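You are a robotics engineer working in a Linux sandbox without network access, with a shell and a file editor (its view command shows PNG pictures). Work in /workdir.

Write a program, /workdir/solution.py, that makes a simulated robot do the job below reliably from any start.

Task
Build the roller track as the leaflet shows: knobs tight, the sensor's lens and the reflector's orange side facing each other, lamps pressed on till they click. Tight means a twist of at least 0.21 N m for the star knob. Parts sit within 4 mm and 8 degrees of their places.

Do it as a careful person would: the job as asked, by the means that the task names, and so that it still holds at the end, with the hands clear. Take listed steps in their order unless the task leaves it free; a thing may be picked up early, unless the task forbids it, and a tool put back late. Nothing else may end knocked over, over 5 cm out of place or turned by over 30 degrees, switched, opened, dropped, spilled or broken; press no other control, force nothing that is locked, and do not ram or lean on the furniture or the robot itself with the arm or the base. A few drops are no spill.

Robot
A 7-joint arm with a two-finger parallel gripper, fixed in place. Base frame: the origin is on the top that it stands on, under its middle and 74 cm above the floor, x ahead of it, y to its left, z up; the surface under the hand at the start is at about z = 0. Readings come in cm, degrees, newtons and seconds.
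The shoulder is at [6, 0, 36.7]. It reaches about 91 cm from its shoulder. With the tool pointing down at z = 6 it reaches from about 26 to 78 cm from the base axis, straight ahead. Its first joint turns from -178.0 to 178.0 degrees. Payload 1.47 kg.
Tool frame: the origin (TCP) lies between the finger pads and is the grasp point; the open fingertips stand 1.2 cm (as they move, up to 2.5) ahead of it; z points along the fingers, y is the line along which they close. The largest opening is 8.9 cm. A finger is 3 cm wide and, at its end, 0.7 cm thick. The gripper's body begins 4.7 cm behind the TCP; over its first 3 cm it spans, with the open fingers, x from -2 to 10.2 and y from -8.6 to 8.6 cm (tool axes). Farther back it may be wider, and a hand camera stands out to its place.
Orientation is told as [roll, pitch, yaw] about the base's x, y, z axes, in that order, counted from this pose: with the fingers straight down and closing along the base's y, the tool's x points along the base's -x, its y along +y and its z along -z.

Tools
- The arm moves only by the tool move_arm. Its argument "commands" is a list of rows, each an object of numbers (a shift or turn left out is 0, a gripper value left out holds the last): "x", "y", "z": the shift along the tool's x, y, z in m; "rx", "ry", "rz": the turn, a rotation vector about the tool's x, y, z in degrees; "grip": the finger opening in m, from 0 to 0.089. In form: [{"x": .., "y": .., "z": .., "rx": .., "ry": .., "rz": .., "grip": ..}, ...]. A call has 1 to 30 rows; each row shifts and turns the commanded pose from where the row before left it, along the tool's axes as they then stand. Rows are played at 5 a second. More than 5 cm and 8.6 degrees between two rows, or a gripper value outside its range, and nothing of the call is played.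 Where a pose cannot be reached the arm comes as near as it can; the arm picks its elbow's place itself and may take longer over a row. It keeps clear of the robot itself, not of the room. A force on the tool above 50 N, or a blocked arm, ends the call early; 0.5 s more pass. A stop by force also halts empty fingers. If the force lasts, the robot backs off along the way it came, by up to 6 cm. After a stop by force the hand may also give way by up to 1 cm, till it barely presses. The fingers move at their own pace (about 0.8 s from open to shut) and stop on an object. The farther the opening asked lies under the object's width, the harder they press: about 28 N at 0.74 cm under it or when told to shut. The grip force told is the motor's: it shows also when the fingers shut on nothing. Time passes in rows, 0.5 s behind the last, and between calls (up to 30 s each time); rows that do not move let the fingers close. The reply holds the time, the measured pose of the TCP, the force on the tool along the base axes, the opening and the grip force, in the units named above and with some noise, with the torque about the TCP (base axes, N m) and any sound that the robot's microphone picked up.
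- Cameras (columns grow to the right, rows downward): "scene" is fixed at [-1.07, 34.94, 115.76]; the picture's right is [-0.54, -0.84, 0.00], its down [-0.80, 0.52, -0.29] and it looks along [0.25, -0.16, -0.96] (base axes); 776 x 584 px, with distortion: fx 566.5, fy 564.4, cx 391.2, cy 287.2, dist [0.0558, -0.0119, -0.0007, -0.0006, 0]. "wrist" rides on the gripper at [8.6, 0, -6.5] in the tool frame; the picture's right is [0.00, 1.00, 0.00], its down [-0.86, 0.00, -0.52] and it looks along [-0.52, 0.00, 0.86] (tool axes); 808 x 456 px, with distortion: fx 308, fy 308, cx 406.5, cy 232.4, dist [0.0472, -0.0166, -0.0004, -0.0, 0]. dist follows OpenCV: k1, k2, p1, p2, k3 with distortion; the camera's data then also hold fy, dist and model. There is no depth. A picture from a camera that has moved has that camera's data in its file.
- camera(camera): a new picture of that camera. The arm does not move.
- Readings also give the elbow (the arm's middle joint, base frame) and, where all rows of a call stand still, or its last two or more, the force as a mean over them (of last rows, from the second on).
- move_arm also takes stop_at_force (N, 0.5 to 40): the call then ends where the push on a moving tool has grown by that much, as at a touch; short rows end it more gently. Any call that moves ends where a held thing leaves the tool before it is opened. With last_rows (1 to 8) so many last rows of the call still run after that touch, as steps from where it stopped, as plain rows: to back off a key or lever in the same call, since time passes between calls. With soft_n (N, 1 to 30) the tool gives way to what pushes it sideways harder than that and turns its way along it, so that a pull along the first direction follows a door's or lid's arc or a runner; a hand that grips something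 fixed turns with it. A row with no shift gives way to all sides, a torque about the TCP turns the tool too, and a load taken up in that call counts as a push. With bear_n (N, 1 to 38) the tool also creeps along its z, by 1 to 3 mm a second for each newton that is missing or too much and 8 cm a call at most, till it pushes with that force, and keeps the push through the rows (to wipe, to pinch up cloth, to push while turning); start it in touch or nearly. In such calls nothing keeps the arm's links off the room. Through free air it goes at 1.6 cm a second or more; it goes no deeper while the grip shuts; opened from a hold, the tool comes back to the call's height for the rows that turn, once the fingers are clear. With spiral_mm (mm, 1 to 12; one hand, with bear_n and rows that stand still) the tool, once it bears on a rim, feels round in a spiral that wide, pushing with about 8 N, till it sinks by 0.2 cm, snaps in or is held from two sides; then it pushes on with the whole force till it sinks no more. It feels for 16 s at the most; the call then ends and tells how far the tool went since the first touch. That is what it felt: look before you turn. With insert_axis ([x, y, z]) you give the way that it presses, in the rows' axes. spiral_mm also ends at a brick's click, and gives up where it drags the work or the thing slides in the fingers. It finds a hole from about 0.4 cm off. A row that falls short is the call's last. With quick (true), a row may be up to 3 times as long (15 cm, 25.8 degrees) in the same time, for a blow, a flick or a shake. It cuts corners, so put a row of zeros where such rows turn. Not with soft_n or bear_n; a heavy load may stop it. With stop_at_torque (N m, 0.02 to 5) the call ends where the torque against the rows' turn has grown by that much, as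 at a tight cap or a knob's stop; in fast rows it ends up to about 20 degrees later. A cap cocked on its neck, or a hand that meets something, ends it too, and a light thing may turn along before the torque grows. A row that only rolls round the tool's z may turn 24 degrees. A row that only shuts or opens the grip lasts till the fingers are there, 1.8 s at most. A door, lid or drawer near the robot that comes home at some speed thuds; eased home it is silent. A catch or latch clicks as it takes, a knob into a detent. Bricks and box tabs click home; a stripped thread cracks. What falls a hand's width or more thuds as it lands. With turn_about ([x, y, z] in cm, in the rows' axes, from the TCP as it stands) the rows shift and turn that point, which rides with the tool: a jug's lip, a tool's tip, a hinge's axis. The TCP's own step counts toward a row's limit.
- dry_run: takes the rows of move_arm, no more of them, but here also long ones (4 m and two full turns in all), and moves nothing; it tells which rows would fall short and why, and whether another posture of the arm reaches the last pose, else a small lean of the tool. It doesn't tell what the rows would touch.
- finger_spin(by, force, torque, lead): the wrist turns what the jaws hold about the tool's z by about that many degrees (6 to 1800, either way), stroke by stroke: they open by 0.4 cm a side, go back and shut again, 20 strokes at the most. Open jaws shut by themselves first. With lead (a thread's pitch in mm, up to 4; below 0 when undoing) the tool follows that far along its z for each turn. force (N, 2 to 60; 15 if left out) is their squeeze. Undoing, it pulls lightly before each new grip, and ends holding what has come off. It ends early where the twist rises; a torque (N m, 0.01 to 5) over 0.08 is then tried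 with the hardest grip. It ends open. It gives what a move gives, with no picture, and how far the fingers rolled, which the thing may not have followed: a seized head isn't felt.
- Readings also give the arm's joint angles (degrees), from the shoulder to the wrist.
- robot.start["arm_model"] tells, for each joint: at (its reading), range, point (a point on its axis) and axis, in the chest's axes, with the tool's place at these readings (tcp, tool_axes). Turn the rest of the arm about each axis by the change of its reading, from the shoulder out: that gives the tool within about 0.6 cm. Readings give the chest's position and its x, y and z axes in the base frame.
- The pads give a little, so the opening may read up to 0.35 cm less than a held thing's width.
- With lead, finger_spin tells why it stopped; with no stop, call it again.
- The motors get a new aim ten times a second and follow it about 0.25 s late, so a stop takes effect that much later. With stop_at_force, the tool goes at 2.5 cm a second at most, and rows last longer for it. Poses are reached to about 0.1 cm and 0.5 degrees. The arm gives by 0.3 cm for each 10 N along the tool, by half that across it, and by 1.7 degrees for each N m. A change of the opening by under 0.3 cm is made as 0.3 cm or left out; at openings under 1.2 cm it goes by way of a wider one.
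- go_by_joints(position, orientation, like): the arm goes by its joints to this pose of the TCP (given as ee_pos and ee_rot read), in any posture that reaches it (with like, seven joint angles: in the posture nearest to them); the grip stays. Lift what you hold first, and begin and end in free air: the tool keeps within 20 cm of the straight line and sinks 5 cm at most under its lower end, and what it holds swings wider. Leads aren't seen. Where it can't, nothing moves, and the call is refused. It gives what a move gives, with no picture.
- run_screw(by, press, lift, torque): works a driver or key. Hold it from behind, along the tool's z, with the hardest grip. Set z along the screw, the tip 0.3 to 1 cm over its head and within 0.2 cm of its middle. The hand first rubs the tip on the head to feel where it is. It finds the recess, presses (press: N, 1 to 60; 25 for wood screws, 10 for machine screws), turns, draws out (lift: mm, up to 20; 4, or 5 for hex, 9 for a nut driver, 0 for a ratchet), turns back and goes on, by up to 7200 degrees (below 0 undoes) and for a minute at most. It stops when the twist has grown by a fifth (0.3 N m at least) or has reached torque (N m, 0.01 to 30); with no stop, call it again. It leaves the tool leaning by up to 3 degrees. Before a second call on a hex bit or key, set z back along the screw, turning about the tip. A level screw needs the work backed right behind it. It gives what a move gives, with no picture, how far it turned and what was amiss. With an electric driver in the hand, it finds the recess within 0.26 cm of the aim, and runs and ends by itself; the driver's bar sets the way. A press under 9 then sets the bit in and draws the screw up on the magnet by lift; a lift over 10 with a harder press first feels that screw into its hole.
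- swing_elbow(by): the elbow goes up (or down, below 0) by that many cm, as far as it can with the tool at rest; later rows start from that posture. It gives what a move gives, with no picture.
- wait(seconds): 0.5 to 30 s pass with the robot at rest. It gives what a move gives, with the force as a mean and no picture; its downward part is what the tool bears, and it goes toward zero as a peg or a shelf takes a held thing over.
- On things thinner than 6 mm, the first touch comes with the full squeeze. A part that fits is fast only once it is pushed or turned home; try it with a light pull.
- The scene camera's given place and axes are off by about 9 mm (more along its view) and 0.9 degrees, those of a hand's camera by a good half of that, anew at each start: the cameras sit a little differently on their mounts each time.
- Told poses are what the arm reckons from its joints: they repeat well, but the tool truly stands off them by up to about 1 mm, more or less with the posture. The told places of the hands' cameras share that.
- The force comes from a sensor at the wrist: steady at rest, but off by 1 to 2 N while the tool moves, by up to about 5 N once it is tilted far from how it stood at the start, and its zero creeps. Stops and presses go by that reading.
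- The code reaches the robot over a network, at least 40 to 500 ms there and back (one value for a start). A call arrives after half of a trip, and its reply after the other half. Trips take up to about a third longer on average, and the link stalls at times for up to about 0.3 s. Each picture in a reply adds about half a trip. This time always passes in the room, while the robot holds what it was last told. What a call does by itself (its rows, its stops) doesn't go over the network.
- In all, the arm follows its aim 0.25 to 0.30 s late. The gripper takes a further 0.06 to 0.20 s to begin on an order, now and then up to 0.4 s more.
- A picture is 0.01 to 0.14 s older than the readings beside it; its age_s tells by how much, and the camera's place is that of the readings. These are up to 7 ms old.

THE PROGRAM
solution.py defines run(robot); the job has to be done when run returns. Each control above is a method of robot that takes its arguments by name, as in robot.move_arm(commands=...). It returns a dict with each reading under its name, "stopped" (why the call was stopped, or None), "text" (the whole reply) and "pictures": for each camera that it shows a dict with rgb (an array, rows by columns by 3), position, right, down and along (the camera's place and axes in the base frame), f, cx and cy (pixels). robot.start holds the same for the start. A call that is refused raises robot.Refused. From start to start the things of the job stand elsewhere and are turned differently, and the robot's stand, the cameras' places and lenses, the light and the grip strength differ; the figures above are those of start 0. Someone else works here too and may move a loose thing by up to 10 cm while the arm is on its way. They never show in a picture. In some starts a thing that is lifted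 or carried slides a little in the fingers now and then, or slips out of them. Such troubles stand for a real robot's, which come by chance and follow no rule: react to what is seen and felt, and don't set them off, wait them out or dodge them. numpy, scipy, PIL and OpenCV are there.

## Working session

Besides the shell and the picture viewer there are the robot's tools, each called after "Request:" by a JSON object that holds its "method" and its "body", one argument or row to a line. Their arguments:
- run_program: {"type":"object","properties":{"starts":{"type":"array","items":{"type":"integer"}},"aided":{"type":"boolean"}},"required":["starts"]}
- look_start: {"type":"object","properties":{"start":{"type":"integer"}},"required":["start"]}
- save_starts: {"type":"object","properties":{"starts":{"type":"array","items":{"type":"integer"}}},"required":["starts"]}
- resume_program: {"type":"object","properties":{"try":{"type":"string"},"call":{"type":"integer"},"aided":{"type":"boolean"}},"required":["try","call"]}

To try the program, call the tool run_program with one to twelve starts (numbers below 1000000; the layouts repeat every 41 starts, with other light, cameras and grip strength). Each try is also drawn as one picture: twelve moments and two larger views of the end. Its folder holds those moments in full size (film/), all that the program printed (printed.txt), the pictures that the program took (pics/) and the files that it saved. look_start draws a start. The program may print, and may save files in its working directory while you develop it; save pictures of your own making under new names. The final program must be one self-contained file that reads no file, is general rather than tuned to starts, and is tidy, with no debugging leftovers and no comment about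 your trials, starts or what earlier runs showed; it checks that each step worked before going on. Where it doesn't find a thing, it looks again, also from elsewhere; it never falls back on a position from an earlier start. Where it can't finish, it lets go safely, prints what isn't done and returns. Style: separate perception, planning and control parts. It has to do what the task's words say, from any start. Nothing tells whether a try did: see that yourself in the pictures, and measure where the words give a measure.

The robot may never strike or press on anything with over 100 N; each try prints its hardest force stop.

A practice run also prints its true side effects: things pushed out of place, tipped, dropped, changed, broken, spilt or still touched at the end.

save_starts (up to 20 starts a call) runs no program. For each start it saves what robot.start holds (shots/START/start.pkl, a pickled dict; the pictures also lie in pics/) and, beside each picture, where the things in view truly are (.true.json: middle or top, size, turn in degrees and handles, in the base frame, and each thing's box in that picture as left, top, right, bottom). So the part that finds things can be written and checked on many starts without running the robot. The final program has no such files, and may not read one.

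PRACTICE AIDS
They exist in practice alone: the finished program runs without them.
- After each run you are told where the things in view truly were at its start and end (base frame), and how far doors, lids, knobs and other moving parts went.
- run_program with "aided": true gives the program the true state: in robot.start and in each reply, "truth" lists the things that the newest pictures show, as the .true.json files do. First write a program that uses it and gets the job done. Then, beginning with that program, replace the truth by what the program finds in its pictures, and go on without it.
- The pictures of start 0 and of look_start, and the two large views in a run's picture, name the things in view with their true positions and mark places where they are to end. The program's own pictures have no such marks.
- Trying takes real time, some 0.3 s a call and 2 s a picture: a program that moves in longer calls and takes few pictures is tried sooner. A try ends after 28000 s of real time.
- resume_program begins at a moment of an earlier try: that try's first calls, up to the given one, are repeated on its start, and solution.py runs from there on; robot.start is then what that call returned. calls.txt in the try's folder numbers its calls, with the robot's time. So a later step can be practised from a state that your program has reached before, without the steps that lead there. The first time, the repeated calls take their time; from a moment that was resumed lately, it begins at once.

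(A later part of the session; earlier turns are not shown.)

```bash
cd /workdir && cat src/c_shapes.py src/h_routes.py
```

```text
# ======================================================================================
# The shapes of the kit, its holders and the hand
# ======================================================================================

AMBER, BLUE, CYAN, YELLOW, ORANGE, RED, GREEN, WOOD, PAPER, BLACK, WHITE, METAL, PLAIN, BRIGHT, SHINY = range(-1, 14)

# The frame's x points to the lamp's side, its y from the end stop to the first roller.
FRAME_TOP = 6.2
ROLLER_SLOTS = 17.85 - 4.6 * np.arange(8)
STOP_SLOT = -18.52
STUDS = [(x, y) for x in (10.0, -10.0) for y in (15.2, -11.8)]
STUD_TOP = 7.3
SOCKET_X, SOCKET_Y = 12.55, -3.95
POST, POST_SEAT = (13.7, 6.0), 11.2
RAIL_PLATE = 0.3
RACK_SLOTS = 4.18 * np.arange(8) - 16.0
RACK_STOP, RACK_FLOOR, RACK_AXLE, RACK_TOP = 16.7, 0.8, 2.4, 3.0
BOARD_TOP = 1.2
PEGS = [(-12.0 + 7.5 * i, 3.0) for i in range(4)]
HOLDERS = [(-11.5, -3.0), (-4.5, -3.0)]
LAMP_HEIGHT = 3.5
KNOB_TORQUE, KNOB_LEAD = 0.3, 1.25
LAMP_PUSHES, DRAG_PUSH = (28, 36), 5
WIDE = 8.9


def socket_shape(x, y, zs, paint):
    walls = []
    for side in (-1, 1):
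        walls.append(box((x + side * 0.58, x + side * 1.25), around(y, 1.25), zs, paint))
        walls.append(box(around(x, 0.58), (y + side * 0.58, y + side * 1.25), zs, paint))
    return union(walls)


def frame_shape():
    pieces = []
    cuts = [-20.45, *around(STOP_SLOT, 0.28)]
    cuts += [edge for slot in ROLLER_SLOTS[::-1] for edge in around(slot, 0.6)] + [20.45]
    whole = around(0, 20.45)
    for side in (-1, 1):
        strip = (7.8 * side, 9.0 * side)
        pieces += [box(strip, cuts[i:i + 2], (5.0, FRAME_TOP), BLUE) for i in range(0, len(cuts), 2)]
        pieces += [box(strip, (cuts[2], 20.45), (3.7, 5.0), BLUE), box(strip, cuts[:2], (3.0, 5.0), BLUE),
                   box(strip, (cuts[2], -17.0), (3.0, 3.7), BLUE), box(strip, (-20.45, -17.0), (2.5, 3.0), BLUE),
                   box((9.0 * side, 11.3 * side), whole, (4.2, FRAME_TOP), BLUE),
                   box((9.0 * side, 9.8 * side), whole, (0.3, 4.2), BLUE),
                   box((9.0 * side, 12.0 * side), whole, (0.0, 0.3), BLUE),
                   socket_shape(SOCKET_X * side, SOCKET_Y, (3.7, FRAME_TOP), BLUE)]
    pieces += [box((-9.0, 9.0), around(y, 0.97), (0.0, 2.15), METAL) for y in (-15.0, 0.0, 15.0)]
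    pieces += [rod(0.3, (FRAME_TOP, STUD_TOP), METAL, stud) for stud in STUDS]
    pieces += [box((11.3, 15.6), around(POST[1], 2.0), (5.2, FRAME_TOP), BLUE),
               rod(0.75, (FRAME_TOP, 10.2), BLACK, POST), rod(1.86, (10.2, POST_SEAT), BLACK, POST),
               rod(0.9, (POST_SEAT, POST_SEAT + 0.65), BLACK, POST)]
    return union(pieces)


def rack_shape():
    cuts = [-18.0] + [edge for slot in RACK_SLOTS for edge in around(slot, 0.55)] + [RACK_STOP - 0.4]
    pieces = [box((-18.0, 18.1), (-9.45, 9.45), (0, RACK_FLOOR), WOOD)]
    for side in (-1, 1):
        wall = (7.65 * side, 9.45 * side)
        pieces += [box(cuts[i:i + 2], wall, (2.1, RACK_TOP), WOOD) for i in range(0, len(cuts), 2)]
        pieces += [box((cuts[0], cuts[-1]), wall, (RACK_FLOOR, 2.1), WOOD),
                   box((15.3, cuts[-1]), (4.9 * side, 7.65 * side), (RACK_FLOOR, RACK_TOP), WOOD),
                   box((17.1, 18.1), (4.9 * side, 9.45 * side), (RACK_FLOOR, RACK_TOP), WOOD)]
    return union(pieces)


def board_shape():
    pieces = [box((-15.0, 15.0), (-5.5, 5.5), (0, BOARD_TOP), WOOD)]
    pieces += [rod(0.27, (BOARD_TOP, 2.1), WOOD, peg) for peg in PEGS]
    pieces += [socket_shape(x, y, (BOARD_TOP, 2.8), WOOD) for x, y in HOLDERS]
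    return union(pieces)


def roller_shape(paint):
    return union([rod(1.25, (-7.15, 7.15), paint), rod(0.3, (-8.8, 8.8), METAL),
                  rod(1.22, (7.15, 7.3), BLACK), rod(1.22, (-7.3, -7.15), BLACK)])


def stop_shape():
    stripes = (-3.5, -2.45, -1.05, 1.05, 2.45, 3.5)
    return union([box((-0.2, 0.2), (-8.8, 8.8), stripes[i:i + 2], WHITE if i % 2 else RED) for i in range(5)])


def rail_shape():
    """The origin lies on the underside, midway between the holes; the wall is on the +x side."""
    holes = [rod(0.5, (-0.01, RAIL_PLATE + 0.01), PLAIN, (0, y)) for y in (-13.5, 13.5)]
    return union([box((-1.25, 1.95), (-18.7, 18.7), (0, RAIL_PLATE), YELLOW),
                  box((1.95, 2.25), (-18.7, 18.7), (0, 2.37), YELLOW), *holes])


def hand_tip(opening):
    """How far the fingertips stand ahead of the TCP."""
    return np.sqrt(5.5 ** 2 - (opening / 2 - 0.9) ** 2) - 3.0


def finger_shapes(opening, grow=0.0):
    """Each finger is a stair of blocks: half width, reach out from the pad's face, and distance behind the tip."""
    tip = hand_tip(opening)
    stair = ((1.55, 0, 0.65, 0, 4.0), (0.95, 0.65, 1.2, 0.8, 4.0), (1.4, 0.2, 1.65, 3.3, 7.0), (1.1, 1.65, 2.3, 4.3, 8.5),
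             (1.1, 2.3, 3.0, 4.95, 8.5), (1.1, 3.0, 4.8, 5.6, 8.5))
    return union([box(around(0, half + grow), (side * (opening / 2 + near - grow), side * (opening / 2 + far + grow)),
                      (tip - end, tip - start + grow), BLACK) for half, near, far, start, end in stair for side in (-1, 1)])


PALM = union([box((-2.0, 2.8), (-5.2, 5.2), (-7.7, -4.7), BLACK), box((-3.75, 3.75), (-5.2, 5.2), (-16.0, -7.7), WHITE),
              box((-5.8, -3.3), (-2.5, 2.5), (-12.0, -8.0), BLACK), box((7.2, 10.9), (-1.4, 1.4), (-10.0, -6.3), BLACK),
              box((3.75, 9.0), (-1.4, 1.4), (-16.0, -9.0), BLACK), box((-1.5, 1.5), (-6.5, -3.8), (-18.0, -15.0), BLACK),
              rod(4.0, (-25.0, -16.0), WHITE)])
FRAME, RACK, BOARD = frame_shape(), rack_shape(), board_shape()
MAST = (-11.0, 17.0)
PEDESTAL = union([box((-15.0, 13.9), (-13.1, 21.3), (6.7, 10.1), BLACK), rod(13.0, (0.0, 6.7), BLACK),
                  rod(4.0, (10.1, 120.0), BLACK, MAST)])
LEAFLET = (box((0.0, 0.3), (-21.0, 21.0), (0.0, 30.2), PAPER).at(pose((0, 0, 0.3), spin(1, 30)))
           + box((0.5, 17.0), (-21.0, 21.0), (0.0, 0.4), BLACK))
BENCH = np.array([42.0, 60.0])
WALL = box((41.5, 60.0), (-150.0, 150.0), (0.0, 200.0), PLAIN)


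class Kind:
    """A kind of part: its shape, the ways it can rest, and the paints by which it is spotted.

    A round part turns into itself about its own z, a two-ended one looks the same upside down; alike
    holds all such turns. A long part has a bar (half width, half length, heights of its middle) by which
    it is spotted, and lies along y in its rests. A mark is the paint that tells its front.
    """

    def __init__(self, name, count, shape, cues, rests, round_=False, two_ended=False, bar=None, mark=None):
        self.name, self.count, self.shape, self.cues = name, count, shape, cues
        self.round, self.bar, self.mark = round_, bar, mark
        low, high = shape.bounds
        self.middle, self.size = (low.min(0) + high.max(0)) / 2, high.max(0) - low.min(0)
        self.points, self.normals, self.paints = shape.skin(0.9 if bar else 0.55)
        core = np.r_[self.points, self.points - 0.6 * self.normals, self.points - 1.2 * self.normals]
        depths = -shape.distance(core)
        self.core, self.depths = core[depths > -0.02], depths[depths > -0.02]
        self.rests = [self.resting(rotation) for rotation in rests]
        spins = [turned(2, turn) for turn in range(0, 360, (4 if bar else 10) if round_ else 180 if two_ended else 360)]
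        self.alike = np.array(spins + [turn @ turned(0, 180) for turn in spins if two_ended])

    def resting(self, rotation):
        """The pose with these axes whose middle lies over the origin and whose foot is on the ground."""
        middle = rotation @ self.middle
        return pose((-middle[0], -middle[1], -self.foot(pose(rotation=rotation))), rotation)

    def foot(self, place):
        return self.shape.at(place).bounds[0][:, 2].min()


def head_on_stem(*head):
    return union([box(around(0, 0.48), around(0, 0.48), (0, 4.85), METAL), *head])


def lamp_shape(paint, top):
    return union([rod(1.86, (0, 0.8), BLACK), rod(1.84, (0.8, LAMP_HEIGHT), paint), top])


UPRIGHT, LYING, UPSIDE_DOWN = np.eye(3), spin(0, 90), spin(0, 180)
ON_A_SIDE = [LYING @ spin(2, turn) for turn in (0, 90, 180, 270)]

STEEL_ROLLER = Kind('steel roller', 6, roller_shape(METAL), [SHINY], [LYING], True, True, (1.25, 7.3, (1.25, 2.4, 4.5, 7.0)))
BRAKE_ROLLER = Kind('brake roller', 2, roller_shape(ORANGE), [ORANGE], [LYING], True, True, (1.25, 7.2, (1.25, 2.4, 4.5, 7.0)))
END_STOP = Kind('end stop', 1, stop_shape(), [RED], [UPRIGHT, spin(1, 90)], False, True, (0.6, 8.8, (0.4, 4.3, 7.0)))
RAIL = Kind('guide rail', 2, rail_shape(), [YELLOW], [UPRIGHT, spin(1, 90), spin(1, 212)], bar=(1.7, 18.7, (0.8, 4.0, 7.5)))
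KNOB = Kind('star knob', 4, rod(0.81, (0, 2.58), BLACK) + rod(1.48, (2.58, 3.87), BLACK), [BLACK],
            [UPRIGHT, LYING, UPSIDE_DOWN], True)
SENSOR = Kind('sensor', 1, head_on_stem(box(around(0, 1.06), around(0, 0.98), (4.85, 8.0), CYAN),
                                        rod(0.6, (1.06, 1.2), RED).at(pose((0, 0, 6.4), spin(1, 90)))),
              [CYAN], [UPRIGHT, *ON_A_SIDE, UPSIDE_DOWN], mark=RED)
REFLECTOR = Kind('reflector', 1, head_on_stem(box(around(0, 0.57), around(0, 1.58), (4.85, 8.0), WHITE),
                                              box((0.57, 0.61), around(0, 1.4), (5.02, 7.82), AMBER)),
                 [BRIGHT, ORANGE], [UPRIGHT, *ON_A_SIDE, UPSIDE_DOWN], mark=AMBER)
GREEN_LAMP = Kind('green lamp', 1, lamp_shape(GREEN, rod(0.9, (LAMP_HEIGHT, LAMP_HEIGHT + 0.6), BLACK)), [GREEN],
                  [UPRIGHT, LYING, UPSIDE_DOWN], True)
RED_LAMP = Kind('red lamp', 1, lamp_shape(RED, rod(1.86, (LAMP_HEIGHT, LAMP_HEIGHT + 0.15), BLACK)), [RED],
                [UPRIGHT, LYING, UPSIDE_DOWN], True)
KINDS = [RAIL, BRAKE_ROLLER, END_STOP, STEEL_ROLLER, GREEN_LAMP, SENSOR, RED_LAMP, REFLECTOR, KNOB]


class Step:
    """A step of the leaflet: where a part goes in the frame's axes, and how it is fixed there.

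    The part first meets the frame entry cm above its place; the hand may lean by so many degrees.
    """

    def __init__(self, name, kind, position, rotation, entry, lean, fixing='laid'):
        self.name, self.kind, self.place = name, kind, pose(position, rotation)
        self.entry, self.lean, self.fixing = entry, lean, fixing


def leaflet_steps():
    steps = [Step(f'roller {i + 1}', STEEL_ROLLER if i < 6 else BRAKE_ROLLER, (0, y, 5.3), spin(1, 90), 1.2, 42)
             for i, y in enumerate(ROLLER_SLOTS)]
    steps.append(Step('end stop', END_STOP, (0, STOP_SLOT, 6.5), spin(2, 90), 3.2, 42))
    steps += [Step(f'{side} guide rail', RAIL, (x, 1.7, FRAME_TOP), spin(2, turn), 1.1, 42)
              for side, x, turn in (('far', 10, 180), ('near', -10, 0))]
    steps += [Step(f'star knob {i + 1}', KNOB, (x, y, FRAME_TOP + RAIL_PLATE), UPRIGHT, 0.8, 1, 'screwed')
              for i, (x, y) in enumerate(STUDS)]
    return steps + [Step('reflector', REFLECTOR, (SOCKET_X, SOCKET_Y, 4.2), spin(2, 180), 2.0, 42),
                    Step('sensor', SENSOR, (-SOCKET_X, SOCKET_Y, 4.2), UPRIGHT, 2.0, 42),
                    Step('green lamp', GREEN_LAMP, (*POST, POST_SEAT), UPRIGHT, 0.65, 1, 'clicked'),
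                    Step('red lamp', RED_LAMP, (*POST, POST_SEAT + LAMP_HEIGHT + 0.1), UPRIGHT, 0.6, 1, 'clicked')]


STEPS = leaflet_steps()
TRACK = union([step.kind.shape.at(step.place) for step in STEPS])


# ======================================================================================
# Planning: free room, and routes through it
# ======================================================================================

PALM_SKIN = PALM.skin(1.6)[0]
NO_POINTS = np.zeros((0, 3))
OPEN_HEIGHT = 34.0


@functools.lru_cache(maxsize=None)
def finger_skin(opening, spacing):
    fingers = finger_shapes(opening)
    pads = np.abs(fingers.centre[:, 2] - hand_tip(opening)) < 3
    return np.r_[fingers[pads].skin(spacing)[0], fingers[~pads].skin(2 * spacing)[0]]


def along(path, shift=0.8):
    """All poses on the straight ways from each pose of a path to the next."""
    return path[:1] + [step for before, after in zip(path, path[1:]) for step in between(before, after, shift)]


class Room:
    """The free room between the table and the obstacles on it."""

    def __init__(self, obstacles):
        self.obstacles = obstacles

    def gaps(self, points, limit=2.0):
        return np.minimum(self.obstacles.distance(points, limit), points[..., 2] + 0.25)

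    def swept(self, poses, points, limit=2.0):
        """For each pose, the least gap left by points that ride on it."""
        poses = np.array(poses)
        return self.gaps(poses[:, None, :3, 3] + points @ np.swapaxes(poses[:, :3, :3], 1, 2), limit).min(1)

    def hand_gap(self, poses, opening):
        """The least gap of the fingers; the palm has to keep farther off."""
        gap = self.swept(poses, finger_skin(round(opening, 1), 0.5), 1.0).min()
        return gap if gap < 0 else min(gap, self.swept(poses[::2] + poses[-1:], PALM_SKIN).min() - 0.7)

    def limb_gaps(self, joints):
        elbow, wrist = limbs(joints)[:2]
        balls = [wrist + share * (elbow - wrist) for share in np.linspace(0, 1, 6)] + [carried(joints, -25 * Z[None])[:, 0]]
        return self.gaps(np.stack(balls, 1), 12.0).min(1) - 6.5

    def leeway(self, joints, opening, load):
        """For each posture: the least gap to the things about, and to the arm itself."""
        own = np.minimum(trunk_gap(joints), trunk_gap(joints, load, 1.0) if len(load) else np.inf)
        points = carried(joints, np.r_[finger_skin(round(opening, 1), 1.2), PALM_SKIN[::3], load])
        return np.minimum(self.gaps(points, 3.0).min(1), self.limb_gaps(joints)), own

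    def way_into_the_open(self, tool, opening, load):
        """Poses that lead the hand up and out to where it has room on all sides, pointing down; none if it is shut in."""
        out, points = unit(tool[:3, 3] * (1, 1, 0)), np.r_[finger_skin(round(opening, 1), 1.2), PALM_SKIN, load]
        free = pose(45 * out + OPEN_HEIGHT * Z, aligning(tool[:3, 2], -Z) @ tool[:3, :3])
        least = min(self.swept([tool], points)[0] - 0.2, 1.0)
        ways = ([shifted(tool, by + max(24 - tool[2, 3], 2) * Z), free] for by in (0, -6 * out, 6 * out, -12 * out))
        return next((way for way in ways if self.swept(along([tool] + way), points).min() > least), [])

    def route(self, start, goal, opening, load=NO_POINTS, shunned=()):
        """Postures that lead from start to goal on straight joint lines, as low as is safe; None if none are found."""
        ends = np.array([start, goal])
        end_gaps, end_own = self.leeway(ends, opening, load)

        def free(joints):
            """Near its ends a route may be tighter than elsewhere. A laden arm keeps off singular postures."""
            gaps, own = self.leeway(joints, opening, load)
            away = length(limbs(joints)[2][:, None] - limbs(ends)[2])
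            turned_away = np.abs(joints[:, None] - ends).max(2)
            good = ((gaps >= np.minimum(2.5, (end_gaps - 0.4 + 0.15 * away).min(1)))
                    & (own >= np.minimum(3.5, (end_own - 0.4 + 0.02 * turned_away).min(1))))
            fine = possible(joints) & (nimbleness(joints) > 0.1 if len(load) else True)
            for other in shunned:
                fine &= np.abs(joints - other).max(1) > 15
            return good & (fine | (turned_away.min(1) < 15))

        def passable(a, b):
            line = np.linspace(a, b, int(np.abs(a - b).max() / 2) + 2)
            return free(line[::-5]).all() and free(line).all()

        if passable(start, goal):
            return [goal]
        above = waypoints(start, goal)
        route = shortest_route(np.r_[ends, above[possible(above) & free(above)]], passable)
        detour = None if route else grown_route(start, goal, passable, np.random.default_rng(len(shunned)))
        return shortest_route(np.array([start, goal] + detour[1:-1]), passable) if detour else route


def shortest_route(nodes, passable):
    """The cheapest chain of postures from the first of some to the second, or None."""
    lengths, checked = leg_lengths(nodes), functools.lru_cache(None)(lambda i, j: passable(nodes[i], nodes[j]))
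    while True:
        before, path = dijkstra(lengths, indices=0, return_predecessors=True)[1], [1]
        while path[0] > 0:
            path.insert(0, before[path[0]])
        if path[0] < 0:
            return None
        blocked = next((leg for leg in zip(path, path[1:]) if not checked(*sorted(leg))), None)
        if blocked is None:
            return list(nodes[path[1:]])
        lengths[blocked] = lengths[blocked[::-1]] = np.inf


def grown_route(start, goal, passable, chance):
    """A chain of postures found by growing a tree from each end toward random postures, or None."""
    trees = ([[start]], [[goal]])
    for i in range(3000):
        side = i % 2
        aim = start + chance.random(7) * (goal - start) + chance.normal(0, 20 + i / 80, 7)
        chain = min(trees[side], key=lambda chain: length(chain[-1] - aim))
        new = chain[-1] + unit(aim - chain[-1]) * chance.uniform(10, 50)
        tcp = limbs(new)[2]
        if possible(new) and tcp[2] < 60 and tcp[0] > -25 and passable(chain[-1], new):
            trees[side].append(chain + [new])
            other = min(trees[1 - side], key=lambda chain: length(chain[-1] - new))
            if passable(new, other[-1]):
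                return (chain + [new] + other[::-1])[::-1 if side else 1]
    return None


def leg_lengths(nodes):
    """The cost of going from each posture to each other: the tool's way, the joints' turn and a stop."""
    tcp, middle = limbs(nodes)[2], limbs((nodes[:, None] + nodes) / 2)[2]
    way = length(middle - tcp)
    return way + way.T + np.abs(nodes[:, None] - nodes).max(2) / 8 + 6


def waypoints(start, goal):
    """Postures above the ends of a route, drawn in or let out, and between them."""
    found = []
    for joints, height, pull in itertools.product((start, goal), (14, 20, 27, 36), (0, 0.6)):
        tool = tool_at(joints)
        out = tool[:3, 3] * (1, 1, 0)
        near = posture(shifted(tool, Z * max(3, height - tool[2, 3]) + pull * (44 * unit(out) - out)), joints)[0]
        found.append(joints if near is None else near)
    found = np.array(found)
    return np.r_[found, (found[:8] + found[8:]) / 2]


def hops(start, goal, bend):
    """Splits a joint line so that no hop bends off the straight way by more than bend cm, or twice as many degrees."""
    first, middle, last = (tool_at(joints) for joints in (start, (start + goal) / 2, goal))
    far, turn = apart(middle, nudged(first, difference(first, last) / 2))
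    if far < bend and turn < 2 * bend and np.abs(goal - start).max() < 150:
        return [goal]
    return hops(start, (start + goal) / 2, bend) + hops((start + goal) / 2, goal, bend)


def survey_postures(frame, turn=0):
    """Postures from which the hand's camera sees the whole bench; toward the mast the hand stays back and looks round."""
    found = []
    for azimuth, far in zip((100, 80, 60, 42, 22, 8, -10, -28, -45, -62, -80, -100), itertools.cycle((False, True))):
        yaw = heading(frame[:3, 0]) + azimuth + turn
        tools = (pose(spin(2, yaw - back) @ X * (56 if far else 40) + 38 * Z, pointing(yaw, 28 if far else 16))
                 for back in range(0, 70, 5))
        found += itertools.islice((joints for joints, effort in map(posture, tools) if effort < 1.3), 1)
    return found


def calibration_postures(frame):
    """Postures over the frame that differ by a roll of the last joint alone."""
    spot = apply(frame, (4, 0, 25))
    joints = posture(pose(spot, pointing(heading(spot - SHOULDER))))[0]
    return [np.r_[joints[:6], roll] for roll in (-135, -45, 45, 135)]


def viewing_postures(spot, seat, room, start, turn=0):
    """Postures from which the hand's camera sees a spot from above and from all sides that it can."""
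    outward, found = heading(spot - SHOULDER) + turn, []
    sides = [[(outward + side + more, tilt) for more, tilt in ((0, 0), (-25, 0), (25, 0), (0, 12))] for side in (-80, 0, 80)]
    above = [(outward + more, tilt) for tilt in (31, 18) for more in (0, -50, 50)]
    behind = [(outward + more, tilt) for tilt in (58, 48) for more in (0, -30, 30)]
    for choices in [above, *sides, behind]:
        for distance, (yaw, tilt) in itertools.product((25, 32, 40), choices):
            axes = pointing(yaw, tilt)
            tool = pose(spot - axes @ (seat[:3, 3] + seat[:3, 2] * distance), axes)
            if room.swept([tool], np.r_[finger_skin(WIDE, 1.2), PALM_SKIN], 4.0)[0] > 3.5:
                joints, effort = posture(tool, found[-1] if found else start)
                if effort < 7 and joints[3] < 160 and room.limb_gaps(joints[None])[0] > 3:
                    found.append(joints)
                    break
    return found
```

```bash
cd /workdir && cat src/i_grips.py
```

```text
# ======================================================================================
# Planning: grips, and the stations where parts are taken and left
# ======================================================================================

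Grip = collections.namedtuple('Grip', 'tool point width cost')
Station = collections.namedtuple('Station', 'cost place tool opening empty loaded empty_joints loaded_joints')
Move = collections.namedtuple('Move', 'part grip pick drop step')
Prod = collections.namedtuple('Prod', 'tool cost run_up longest on_top')
Shove = collections.namedtuple('Shove', 'part pick place on_top')

HOVER = 9.0
LEAST_GAP, AMPLE_GAP = 0.05, 0.45
SLIGHT_TILTS, ALL_TILTS = (0, -12, 12, -25, 25, -40, 40), range(-180, 180, 10)
# Where on the pads the pinched point may lie (the tool's x and z), and the cost of that.
PAD_SPOTS = [(0, 1.0, 0), (0, 1.75, 0.3), (-0.8, 1.4, 0.5), (0.8, 1.4, 0.5), (-0.8, 1.75, 1.5), (0.8, 1.75, 1.5),
             (-1.2, 2.15, 3.5), (1.2, 2.15, 3.5)]
PALM_CORNERS = np.array([(x, y, z) for y in (-1, 1) for x, y, z in
                         ((10.9, 1.4 * y, -6.3), (10.9, 1.4 * y, -10), (2.8, 5.2 * y, -4.7), (-2, 5.2 * y, -4.7))])


def pinches(kind):
    """Where a part can be pinched: point, closing line, way of the fingers, width and cost."""
    if kind in (STEEL_ROLLER, BRAKE_ROLLER):
        return [((0, 0, at), X, Y, 2.5, 0) for at in (0, -2, 2, -4, 4, -5.5, 5.5, -6.5, 6.5)]
    if kind is END_STOP:
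        return ([((0, at, height), X, -Z, 0.4, cost) for at in (0, -2.5, 2.5) for height, cost in ((0.5, 0), (2.2, 1))]
                + [((-0.03, at, 0), Z, X, 7.0, 4) for at in (0, -3, 3)])
    if kind is RAIL:
        return ([((2.1, at, height), X, -Z, 0.3, cost) for at in (0, -3, 3, -5.5, 5.5, -8, 8, -11, 11)
                 for height, cost in ((1.4, 0), (1.8, 1.5))] + [((-0.3, at, 0.15), Z, X, 0.3, 4) for at in (0, -5.5, 5.5)])
    if kind is KNOB:
        return [((0, 0, 3.25), X, -Z, 3.0, 0), ((0, 0, 1.1), X, -Z, 1.62, 1.5), ((0, 0, 1.93), Z, X, 3.87, 4)]
    if kind in (SENSOR, REFLECTOR):
        return [(((kind.middle @ line) * line + 6.5 * Z), line, -Z, kind.size @ line, cost)
                for line, cost in ((Y, 0), (X, 0.5))] + [((0, 0, 3.2), line, -Z, 0.96, 3) for line in (X, Y)]
    return [((0, 0, 2.2), X, -Z, 3.7, 0)]


@functools.lru_cache(maxsize=None)
def grips(kind):
    """All ways to hold a kind of part. A rail is best held off its middle, where the camera sees a hole."""
    found = []
    for (point, line, way, width, cost), side, tilt, (x, z, spot_cost) in itertools.product(
            pinches(kind), (1, -1), SLIGHT_TILTS if kind.bar else ALL_TILTS, PAD_SPOTS):
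        if kind.round and not kind.bar and (tilt if line is Z else side < 0):
            continue
        axes = np.c_[np.cross(side * line, way), side * line, way] @ spin(1, tilt)
        tool = pose(point - axes @ (x, 0, z), axes)
        hand = np.r_[finger_skin(round(width + 0.15, 1), 0.5), PALM_SKIN]
        if kind.shape.distance(apply(tool, hand), 0.5).min() > 0:
            lever = (kind.middle - point) @ axes[:, 0] + (5.5 if kind is RAIL else 0)
            found.append(Grip(tool, np.array(point, float), width, cost + spot_cost + (lever / 2.8) ** 2 * bool(kind.bar)))
    return found


@functools.lru_cache(maxsize=None)
def hand_corners(width):
    """A few points of the hand, opened to go about a width, for a first quick test of the room."""
    opening = round(max(width + 0.75, 1.4), 1)
    return np.r_[finger_shapes(opening)[:6].skin(1.7)[0], PALM_CORNERS]


@functools.lru_cache(maxsize=None)
def upper_hand(width):
    """Points of the knuckles and the palm, which the arm keeps well off its own pedestal."""
    return np.r_[finger_shapes(round(width + 1.8, 1))[6:].skin(1.2)[0], PALM_SKIN]


def track_before(kind):
    """What will have been fitted by the time that the last part of a kind is due."""
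    last = max(i for i, step in enumerate(STEPS) if step.kind is kind)
    return union([step.kind.shape.at(step.place) for step in STEPS[:last]])


def suits(grip, step):
    """Whether a grip can do a step's fixing: turning and pressing need the tool on the part's axis."""
    if step.fixing == 'laid':
        return True
    return np.hypot(*grip.tool[:2, 3]) < 0.05 and (step.fixing == 'clicked' or grip.tool[2, 3] > 4.8)


def ways_out(kind, place, room):
    """Ways to lift a part clear, as lists of motions: straight up, else first a little up and aside."""
    points = apply(place, kind.points)
    slack = min(room.gaps(points).min(), 0) - 0.12
    up = [pose(height * Z) for height in np.arange(0.3, HOVER, 0.5)]
    if room.swept(up, points).min() > slack:
        return [[np.eye(4), pose(HOVER * Z)]]
    hub, extent, chance = pose(apply(place, kind.middle)), kind.size.max(), np.random.default_rng(0)
    sidesteps = np.c_[chance.normal(0, 1, (4000, 2)) * chance.choice((1.5, 4, 0.4 * extent), (4000, 1)),
                      chance.choice((0, 0, 8, 30), 4000) * chance.normal(0, 1, 4000), chance.choice((0.4, 1, 1.7, 2.4), 4000)]
    sidesteps = sidesteps[np.argsort(length(sidesteps * (1, 1, extent / 110, 1)))]
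    found = []
    for batch in np.split(sidesteps, 40):
        ends = np.array([hub @ flat_pose(*sidestep) @ inverse(hub) for sidestep in batch])
        for height in (0, 2, 4, 1, 3, 5, 7):
            ends = ends[room.swept(pose(height * Z) @ ends, points, 0.5) > 0.3] if len(ends) else ends
        for end in ends:
            way = [np.eye(4), pose(end[2, 3] * Z), end, shifted(end, HOVER * Z)]
            poses = [step @ inverse(hub) for step in along([motion @ hub for motion in way], 0.4)]
            if all(apart(end @ hub, other[2] @ hub)[0] > 1.5 for other in found) and room.swept(poses, points, 0.5).min() > slack:
                found.append(way)
        if len(found) >= 5:
            break
    return found[:5]


def fingertips(axes):
    """Points of the shut fingers' ends, turned to some axes, and the middle of the lowest ones' underside."""
    tips = finger_skin(0.0, 0.5) @ axes.T
    lowest = tips[:, 2].min()
    return tips[tips[:, 2] < lowest + 2.5], np.r_[tips[tips[:, 2] < lowest + 0.6, :2].mean(0), lowest]


def prods_from_behind(part, way):
    """Ways to hold the shut fingers just behind a part that is to be pushed in a direction."""
    solid = part.solid()
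    foot, top = solid.bounds[0][:, 2].min(), solid.bounds[1][:, 2].max()
    reach = ((part.middle() - apply(part.pose, part.kind.points)) @ way).max()
    backs = np.arange(reach + 4, max(reach - 4, 0), -0.2)
    for yaw, tilt, roll in itertools.product(range(0, 360, 45), (0, -20, 20, -40, 40), (0, -20, 20)):
        axes = pointing(heading(way) + yaw, tilt, roll)
        tips, end = fingertips(axes)
        for raised, aside in itertools.product((0, 1), (0,) if yaw % 90 else (0, -0.7, 0.7, -1.4, 1.4)):
            origin = np.r_[part.middle()[:2], min(top - 0.9, foot + 2.4) if raised else foot + 0.4]
            origin += aside * np.cross(Z, way) - end
            gaps = solid.distance(origin - backs[:, None, None] * way + tips, 0.7).min(1)
            start, contact = backs[np.argmax(gaps < 0.5)] + 0.2, backs[np.argmax(gaps < -0.12)]
            if gaps.min() < -0.12 and start - contact < 2.5:
                cost = 2 * raised + abs(aside) + (0.5, 4, 0, 4)[yaw // 45 % 4] + (tilt / 22) ** 2 + (roll / 20) ** 2
                yield Prod(pose(origin - start * way, axes), cost, start - contact, np.inf, False)


def prods_from_above(part, way):
    """Ways to set the shut fingertips on a lying part, to drag it along or to roll it by a short stroke."""
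    kind, solid, heights = part.kind, part.solid(), np.arange(14, 0, -0.1)
    rolls = kind.round and abs(part.pose[:3, 2] @ way) < 0.7
    spots = (0, -5, 5) if kind.bar else (0,) if abs(part.pose[2, 2]) < 0.5 else ()
    for yaw, roll, at, back in itertools.product((0, 180), (0, -15, 15, -30, 30), spots, (1.1, 0.3) if rolls else (0,)):
        axes = pointing(heading(way) + yaw, 0, roll)
        tips, end = fingertips(axes)
        origin = (part.middle() + at * part.pose[:3, kind.size.argmax()] - back * way - end) * (1, 1, 0)
        gaps = solid.distance(origin + heights[:, None, None] * Z + tips, 0.7).min(1)
        cost = 1.5 + abs(at) / 4 + (roll / 20) ** 2 + rolls * (1.1 - back)
        yield Prod(pose(origin + heights[np.argmax(gaps < 0.5)] * Z, axes), cost, 0.5 + 3 * rolls,
                   2 * (back + 1.1) if rolls else np.inf, True)


class Site:
    """One end of a move: the poses that the part may have there, and the room about them."""

    def __init__(self, kind, places, costs, obstacles, failures, ways=None, lean=62):
        self.kind, self.room, self.failures, self.lean = kind, Room(obstacles), failures, lean
        self.places = (np.array(places)[:, None] @ kind.alike).reshape(-1, 4, 4)
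        self.costs = np.repeat(costs, len(kind.alike))
        self.ways = [[np.eye(4), pose(HOVER * Z)]] if ways is None else ways

    def prospects(self, grip):
        """A lower bound on the cost of each pose with a grip; endless where the hand would meet the bench."""
        tools = self.places @ grip.tool
        lean, roll = np.degrees([np.arccos(np.clip(-tools[:, 2, 2], -1, 1)), np.arcsin(np.clip(tools[:, 2, 1], -1, 1))])
        tips = [(x, y * (grip.width / 2 + 0.65), hand_tip(grip.width)) for x in (-1.55, 1.55) for y in (-1, 1)]
        above = [(tools[:, 2, :3] @ np.transpose(points)).min(1) + tools[:, 2, 3] for points in (tips, PALM_CORNERS)]
        costs = self.costs + (lean / 22) ** 2 + (roll / 20) ** 2 + 0.5 * (1 - (tools[:, :2, 0] * unit(tools[:, :2, 3])).sum(1))
        return np.where((lean < self.lean) & (above[0] > 0.1) & (above[1] > 0.8), costs + self.shunned(tools), np.inf)

    def shunned(self, tools):
        """The added cost of poses like those at which something has failed; the fingers may have changed sides."""
        costs = 0.0
        for failure in self.failures:
            agree = (tools[..., :3, :3] * failure[:3, :3]).sum(-2)
            costs += 5 * ramp(length(tools[..., :3, 3] - failure[:3, 3]), 4.5, 1.0) * (np.abs(agree).min(-1) > 0.96)
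        return costs

    def best_station(self, grip, bound=np.inf, near=None):
        prospects, best = self.prospects(grip), None
        order = np.argsort(prospects)[:70]
        order = order[prospects[order] + 1.0 < bound]
        if len(order):
            order = order[self.room.swept(self.places[order] @ grip.tool, hand_corners(grip.width), 0.5) > LEAST_GAP]
        for i in order:
            if not prospects[i] + 1.0 < bound:
                break
            station = self.station(self.places[i], grip, prospects[i], bound, near)
            if station:
                best, bound = station, station.cost
        return best

    def any_station(self):
        """Some place and way to take the part here, or None."""
        options = sorted(grips(self.kind), key=lambda grip: grip.cost + self.prospects(grip).min()) if self.ways else []
        return next(filter(None, map(self.best_station, options)), None)

    def station(self, place, grip, cost, bound=np.inf, near=None):
        tool = place @ grip.tool
        if self.room.hand_gap([tool], grip.width) < LEAST_GAP:
            return None
        cost += 8 * ramp(PEDESTAL.distance(apply(tool, upper_hand(grip.width)), 3.0).min(), 2.2, -0.5)
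        options = [(joints, effort / 3) for joints, effort in easy_postures(tool, near) if cost + effort / 3 < bound]
        if not options:
            return None
        gap, opening, empty = self.empty_way(place, tool, grip.width)
        ways = ([motion @ tool for motion in way] for way in self.ways if gap > LEAST_GAP)
        loaded = next((way for way in ways if self.room.hand_gap(along(way), grip.width) > LEAST_GAP), None)
        cost += (max(AMPLE_GAP - gap, 0) / 0.17) ** 2
        for joints, effort in options:
            if loaded and cost + effort < bound:
                passed = [slide(joints, way[1:]) for way in (empty, loaded)]
                if all(postures_ is not None and self.room.limb_gaps(postures_).min() > 1 for postures_ in passed):
                    return Station(cost + effort, place, tool, opening, empty, loaded, passed[0][-1], passed[1][-1])
        return None

    def empty_way(self, place, tool, width):
        """The roomiest way for the open hand away from a part: its least gap, the opening and the poses."""
        room, back = Room(self.room.obstacles + self.kind.shape.at(place)), -tool[:3, 2]
        ways = [[back * HOVER]] if back[2] > 0.999 else [[back * HOVER], [Z * HOVER], [back * 3.5, back * 3.5 + Z * 7]]
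        best = (-np.inf, None, None)
        for opening in sorted({max(width + spare, 1.4) for spare in (1.8, 1.2, 0.75)}, reverse=True) if width else [0.0]:
            there = min(room.hand_gap([tool], opening), AMPLE_GAP)
            for way in ways:
                if there > max(best[0], LEAST_GAP) + 0.02:
                    path = [tool] + [shifted(tool, by) for by in way]
                    if room.hand_gap(path[-1:], opening) < 0.95:
                        path.append(shifted(path[-1], 5 * Z))
                    gap = min(room.hand_gap(along(path), opening), AMPLE_GAP)
                    best = (gap, opening, path) if gap > best[0] else best
        return best


class Planner:
    """Chooses the next move toward a step: the fitting itself, a regrip on the bench, or making room."""

    def __init__(self, scene):
        self.scene = scene
        self.failures = []

    def source(self, part, *without, extra=None):
        obstacles = self.scene.obstacles(part, *without)
        obstacles = obstacles if extra is None else obstacles + extra
        return Site(part.kind, [part.pose], [0.0], obstacles, self.failures, ways_out(part.kind, part.pose, Room(obstacles)))

    def destination(self, part, step, *without):
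        return Site(step.kind, [self.scene.frame @ step.place], [0.0], self.scene.obstacles(part, *without), self.failures,
                    lean=step.lean)

    def racking(self, part):
        """A site for the end stop: its slot in the rack, upright or else leaning, for which a grip by its edges will do."""
        rack, obstacles = self.scene.rack, self.scene.obstacles(part)
        leaning = [rack @ pose((RACK_STOP, 0, RACK_TOP - 0.45), spin(2, turn)) @ pose((-0.08, 0, 0), spin(1, 30)) @ pose(3.5 * Z)
                   for turn in (0, 180)]
        places = np.array(rack_places(END_STOP, rack) + leaning)
        free = (Room(obstacles).swept(places, END_STOP.points) > -0.1) & (length(places[:, :3, 3] - part.middle()) > 1.5)
        return Site(END_STOP, places, np.where(free, 0.0, np.inf), obstacles, self.failures)

    def can_be_righted(self, kind, place, obstacles):
        """Whether the hand can easily lean over the top end of a part that lies on its side, and take it."""
        site = Site(kind, [place], [0.0], obstacles, self.failures)
        tool = pose(apply(place, kind.middle) + 1.5 * Z, pointing(heading(-place[:3, 2]), 45))
        leaning = (grip for grip in grips(kind) if 35 < angle_between(grip.tool[:3, 2], -Z) < 55 and grip.cost < 2)
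        return (site.room.swept([tool], PALM_SKIN, 3.0)[0] > 2.5 and posture(tool)[1] < 5
                and any(site.best_station(grip, 11) for grip in leaning))

    def parking(self, part, rests):
        """A site on the bare bench, in easy reach and well away from other things."""
        kind, frame = part.kind, self.scene.frame
        if kind is END_STOP:
            return self.racking(part)
        obstacles, plot = self.scene.obstacles(part), Plot(frame, *BENCH)
        cells = plot.cells[::2, ::2]
        taken = (obstacles + TRACK.at(frame)).distance(apply(frame, cells[:, :, None] + np.outer((0.5, 7.0), Z)), 0.8) < 0.7
        free = np.minimum(ndimage.distance_transform_edt(~taken.any(2)), 2 * (BENCH - np.abs(cells[..., :2])).min(2) - 3)
        turns = np.array([turned(2, yaw) @ rest for rest in rests
                          for yaw in range(0, 360, 360 if kind.round and abs(rest[2, 2]) > 0.9 else 30)])
        places = np.repeat(turns[None], cells[::3, ::3, 0].size, 0)
        places[..., :3, 3] += cells[::3, ::3].reshape(-1, 1, 3)
        places = places.reshape(-1, 4, 4)
        points = places[:, None, :3, 3] + kind.points[::len(kind.points) // 24] @ np.swapaxes(places[:, :3, :3], 1, 2)
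        free = ndimage.map_coordinates(free, np.moveaxis(points[..., :2] + BENCH, -1, 0), order=1).min(1)
        places = frame @ places
        costs = ((length(places[:, :2, 3]) - 48) / 11) ** 2 + length(places[:, :3, 3] - part.middle()) / 25
        costs = np.where(free > 2.5, costs + (np.maximum(9 - free, 0) / 2.5) ** 2, np.inf)
        best = np.argsort(costs)[:600]
        if not kind.bar and abs(rests[0][2, 2]) < 0.1:
            best = itertools.islice((i for i in best if self.can_be_righted(kind, places[i], obstacles)), 40)
        best = list(itertools.islice(best, 10 if len(turns) == 1 else 70))
        return Site(kind, places[best], costs[best] - costs[best].min(initial=99), obstacles, self.failures)

    def transfer(self, part, source, target, step=None):
        """The cheapest move of a part between two sites, or None."""
        options = [(grip, source.prospects(grip).min()) for grip in grips(part.kind) if step is None or suits(grip, step)]
        options = [(grip, here, target.prospects(grip).min()) for grip, here in options if here < np.inf and source.ways]
        best, bound = None, np.inf
        for grip, here, there in sorted(options, key=lambda option: option[0].cost + option[1] + option[2]):
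            if not grip.cost + here + there + 2.0 < bound:
                break
            pick = source.best_station(grip, bound - grip.cost - there)
            drop = pick and target.best_station(grip, bound - grip.cost - pick.cost)
            if drop:
                best, bound = Move(part, grip, pick, drop, step), grip.cost + pick.cost + drop.cost
        if best and abs(best.pick.loaded_joints[4] - best.drop.loaded_joints[4]) > 100:
            alike = source.best_station(best.grip, best.pick.cost + 3, best.drop.loaded_joints)
            best = best._replace(pick=alike or best.pick)
        return best

    def put_aside(self, part, source=None):
        """A move of a part to the bare bench: upright if it can be, else on its side, else as it is.

        A rail that lies on its wall is stood on its edge, from where it tips upright.
        """
        source, rests = source or self.source(part), part.kind.rests
        choices = [rests[:1]] if part.kind.bar else [rests[:1], rests[1:-1], rests[-1:]]
        if part.kind is RAIL:
            choices.append([RAIL.resting(spin(1, 45))])
        return next(filter(None, (self.transfer(part, source, self.parking(part, choice)) for choice in choices)), None)

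    def next_move(self, step):
        scene, goal = self.scene, apply(self.scene.frame, step.place[:3, 3])
        parts = sorted(scene.loose(step.kind), key=lambda part: length(part.middle() - goal) - 10 * part.score
                       - 100 * (not step.kind.bar and part.pose[2, 2] > 0.9))
        sources = {}
        for part in parts:
            sources[part] = self.source(part)
            move = self.transfer(part, sources[part], self.destination(part, step), step)
            if move:
                return move
        moves = itertools.chain((self.put_aside(part, sources[part]) for part in parts),
                                (self.make_room(part) for part in parts))
        return next(filter(None, moves), None)

    def make_room(self, part):
        """A move toward a part that cannot be picked: a neighbour is taken away, or the part is pushed."""
        points = apply(part.pose, part.kind.points)
        gaps = {other: other.solid().distance(points, 12.0).min() for other in self.scene.loose()
                if other is not part and other.kind is not END_STOP}
        near = sorted((other for other in gaps if gaps[other] < 11), key=gaps.get)
        hemmed = near and self.source(part, *near).any_station()
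        decisive = (other for other in near if hemmed and self.source(part, other).any_station())
        moves = itertools.chain(map(self.put_aside, decisive), map(self.shove, [part]), map(self.put_aside, near))
        return next(filter(None, moves), None)

    def shove(self, part):
        """A push with the shut fingers to where a part can be picked, else to where it has most room; or None."""
        kind, obstacles = part.kind, self.scene.obstacles(part)
        room, points = Room(obstacles), apply(part.pose, kind.points)
        slack = min(room.gaps(points).min(), 0) - 0.45
        lengthwise = heading(part.pose[:3, kind.size.argmax()])
        options = []
        for turn in (0, -8, 8, 90, 172, 180, 188, 270) if kind.bar else range(0, 360, 30):
            way = spin(2, lengthwise + turn) @ X
            gaps = room.swept([pose(far * way) for far in np.arange(0.5, 10.1, 0.5)], points)
            free = 0.5 * np.append(gaps > slack, False).argmin()
            prods = [*prods_from_behind(part, way), *prods_from_above(part, way)] if free >= 1.5 else []
            prods = sorted((prod for prod in prods if room.hand_gap([prod.tool], 0.0) > LEAST_GAP), key=lambda prod: prod.cost)
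            for far in {min(far, free) for far in (3, 6, 10)}:
                pushes = filter(None, (self.push(part, obstacles, way, far, prod) for prod in prods))
                move = min(itertools.islice(pushes, 4), key=lambda push: push.pick.cost, default=None)
                if move:
                    spare = obstacles.distance(apply(move.place, kind.points[::5]) + 4 * Z, 6.0).mean()
                    remote = max(abs(length(move.place[:2, 3]) - 48) - 15, 0)
                    options.append((move.pick.cost / 4 + far / 10 + remote / 4 - spare, move))
        moves = [move for _, move in sorted(options, key=lambda option: option[0])]
        return next((move for move in moves[:10] if self.source(Part(kind, move.place, 0), part).any_station()),
                    moves[0] if moves else None)

    def push(self, part, obstacles, way, far, prod):
        """The shove that moves a part so far with the fingers held in a given way, if the hand can make it."""
        end = pose(min(far + prod.run_up, prod.longest) * way)
        back = shifted(end, 0.8 * (Z if prod.on_top else -way))
        site = Site(part.kind, [part.pose], [0.0], obstacles, self.failures, [[np.eye(4), end, back, shifted(back, HOVER * Z)]])
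        grip = Grip(inverse(part.pose) @ prod.tool, None, 0.0, prod.cost)
        station = site.station(part.pose, grip, prod.cost + site.shunned(prod.tool))
        return station and Shove(part, station, shifted(part.pose, far * way), prod.on_top)

    def in_the_way(self, part):
        """Whether the growing track would cover a loose part or shut it in."""
        track, points = track_before(part.kind).at(self.scene.frame), apply(part.pose, part.kind.points)
        local = np.abs(apply(inverse(self.scene.frame), points)[:, :2])
        if (local < (9.0, 20.5)).all(1).mean() > 0.2 or TRACK.at(self.scene.frame).distance(points).min() < 0.3:
            return True
        return (local < (19.0, 26.0)).all(1).any() and not self.source(part, *self.scene.loose(), extra=track).any_station()

    def clearing_move(self, step):
        """A move that frees the frame of a loose part, if one is needed and can be made; at best it does the step."""
        for part in self.scene.loose():
            if not part.clear and self.in_the_way(part):
                source = self.source(part)
                fitting = part.kind is step.kind and self.transfer(part, source, self.destination(part, step), step)
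                move = fitting or self.put_aside(part, source) or self.make_room(part)
                if move:
                    return move
            part.clear = True
        return None

    def regrip(self, part, step):
        """A move that takes a part where it sits in the track, to fix it there."""
        site = Site(part.kind, [part.pose], [0.0], self.scene.obstacles(part), self.failures, [[np.eye(4)] * 2], step.lean)
        return self.transfer(part, site, site, step)

    def set_down(self, part, grip):
        """A move that puts a held part on the bare bench, or None. The grip may be a little off the known ones."""
        known = min(grips(part.kind), key=lambda other: np.dot(apart(other.tool, grip.tool), (1, 0.1)))
        sites = (self.parking(part, [rest]) for rest in part.kind.rests)
        drop = next(filter(None, (site.best_station(grip) or site.best_station(known) for site in sites)), None)
        return drop and Move(part, grip, None, drop, None)
```

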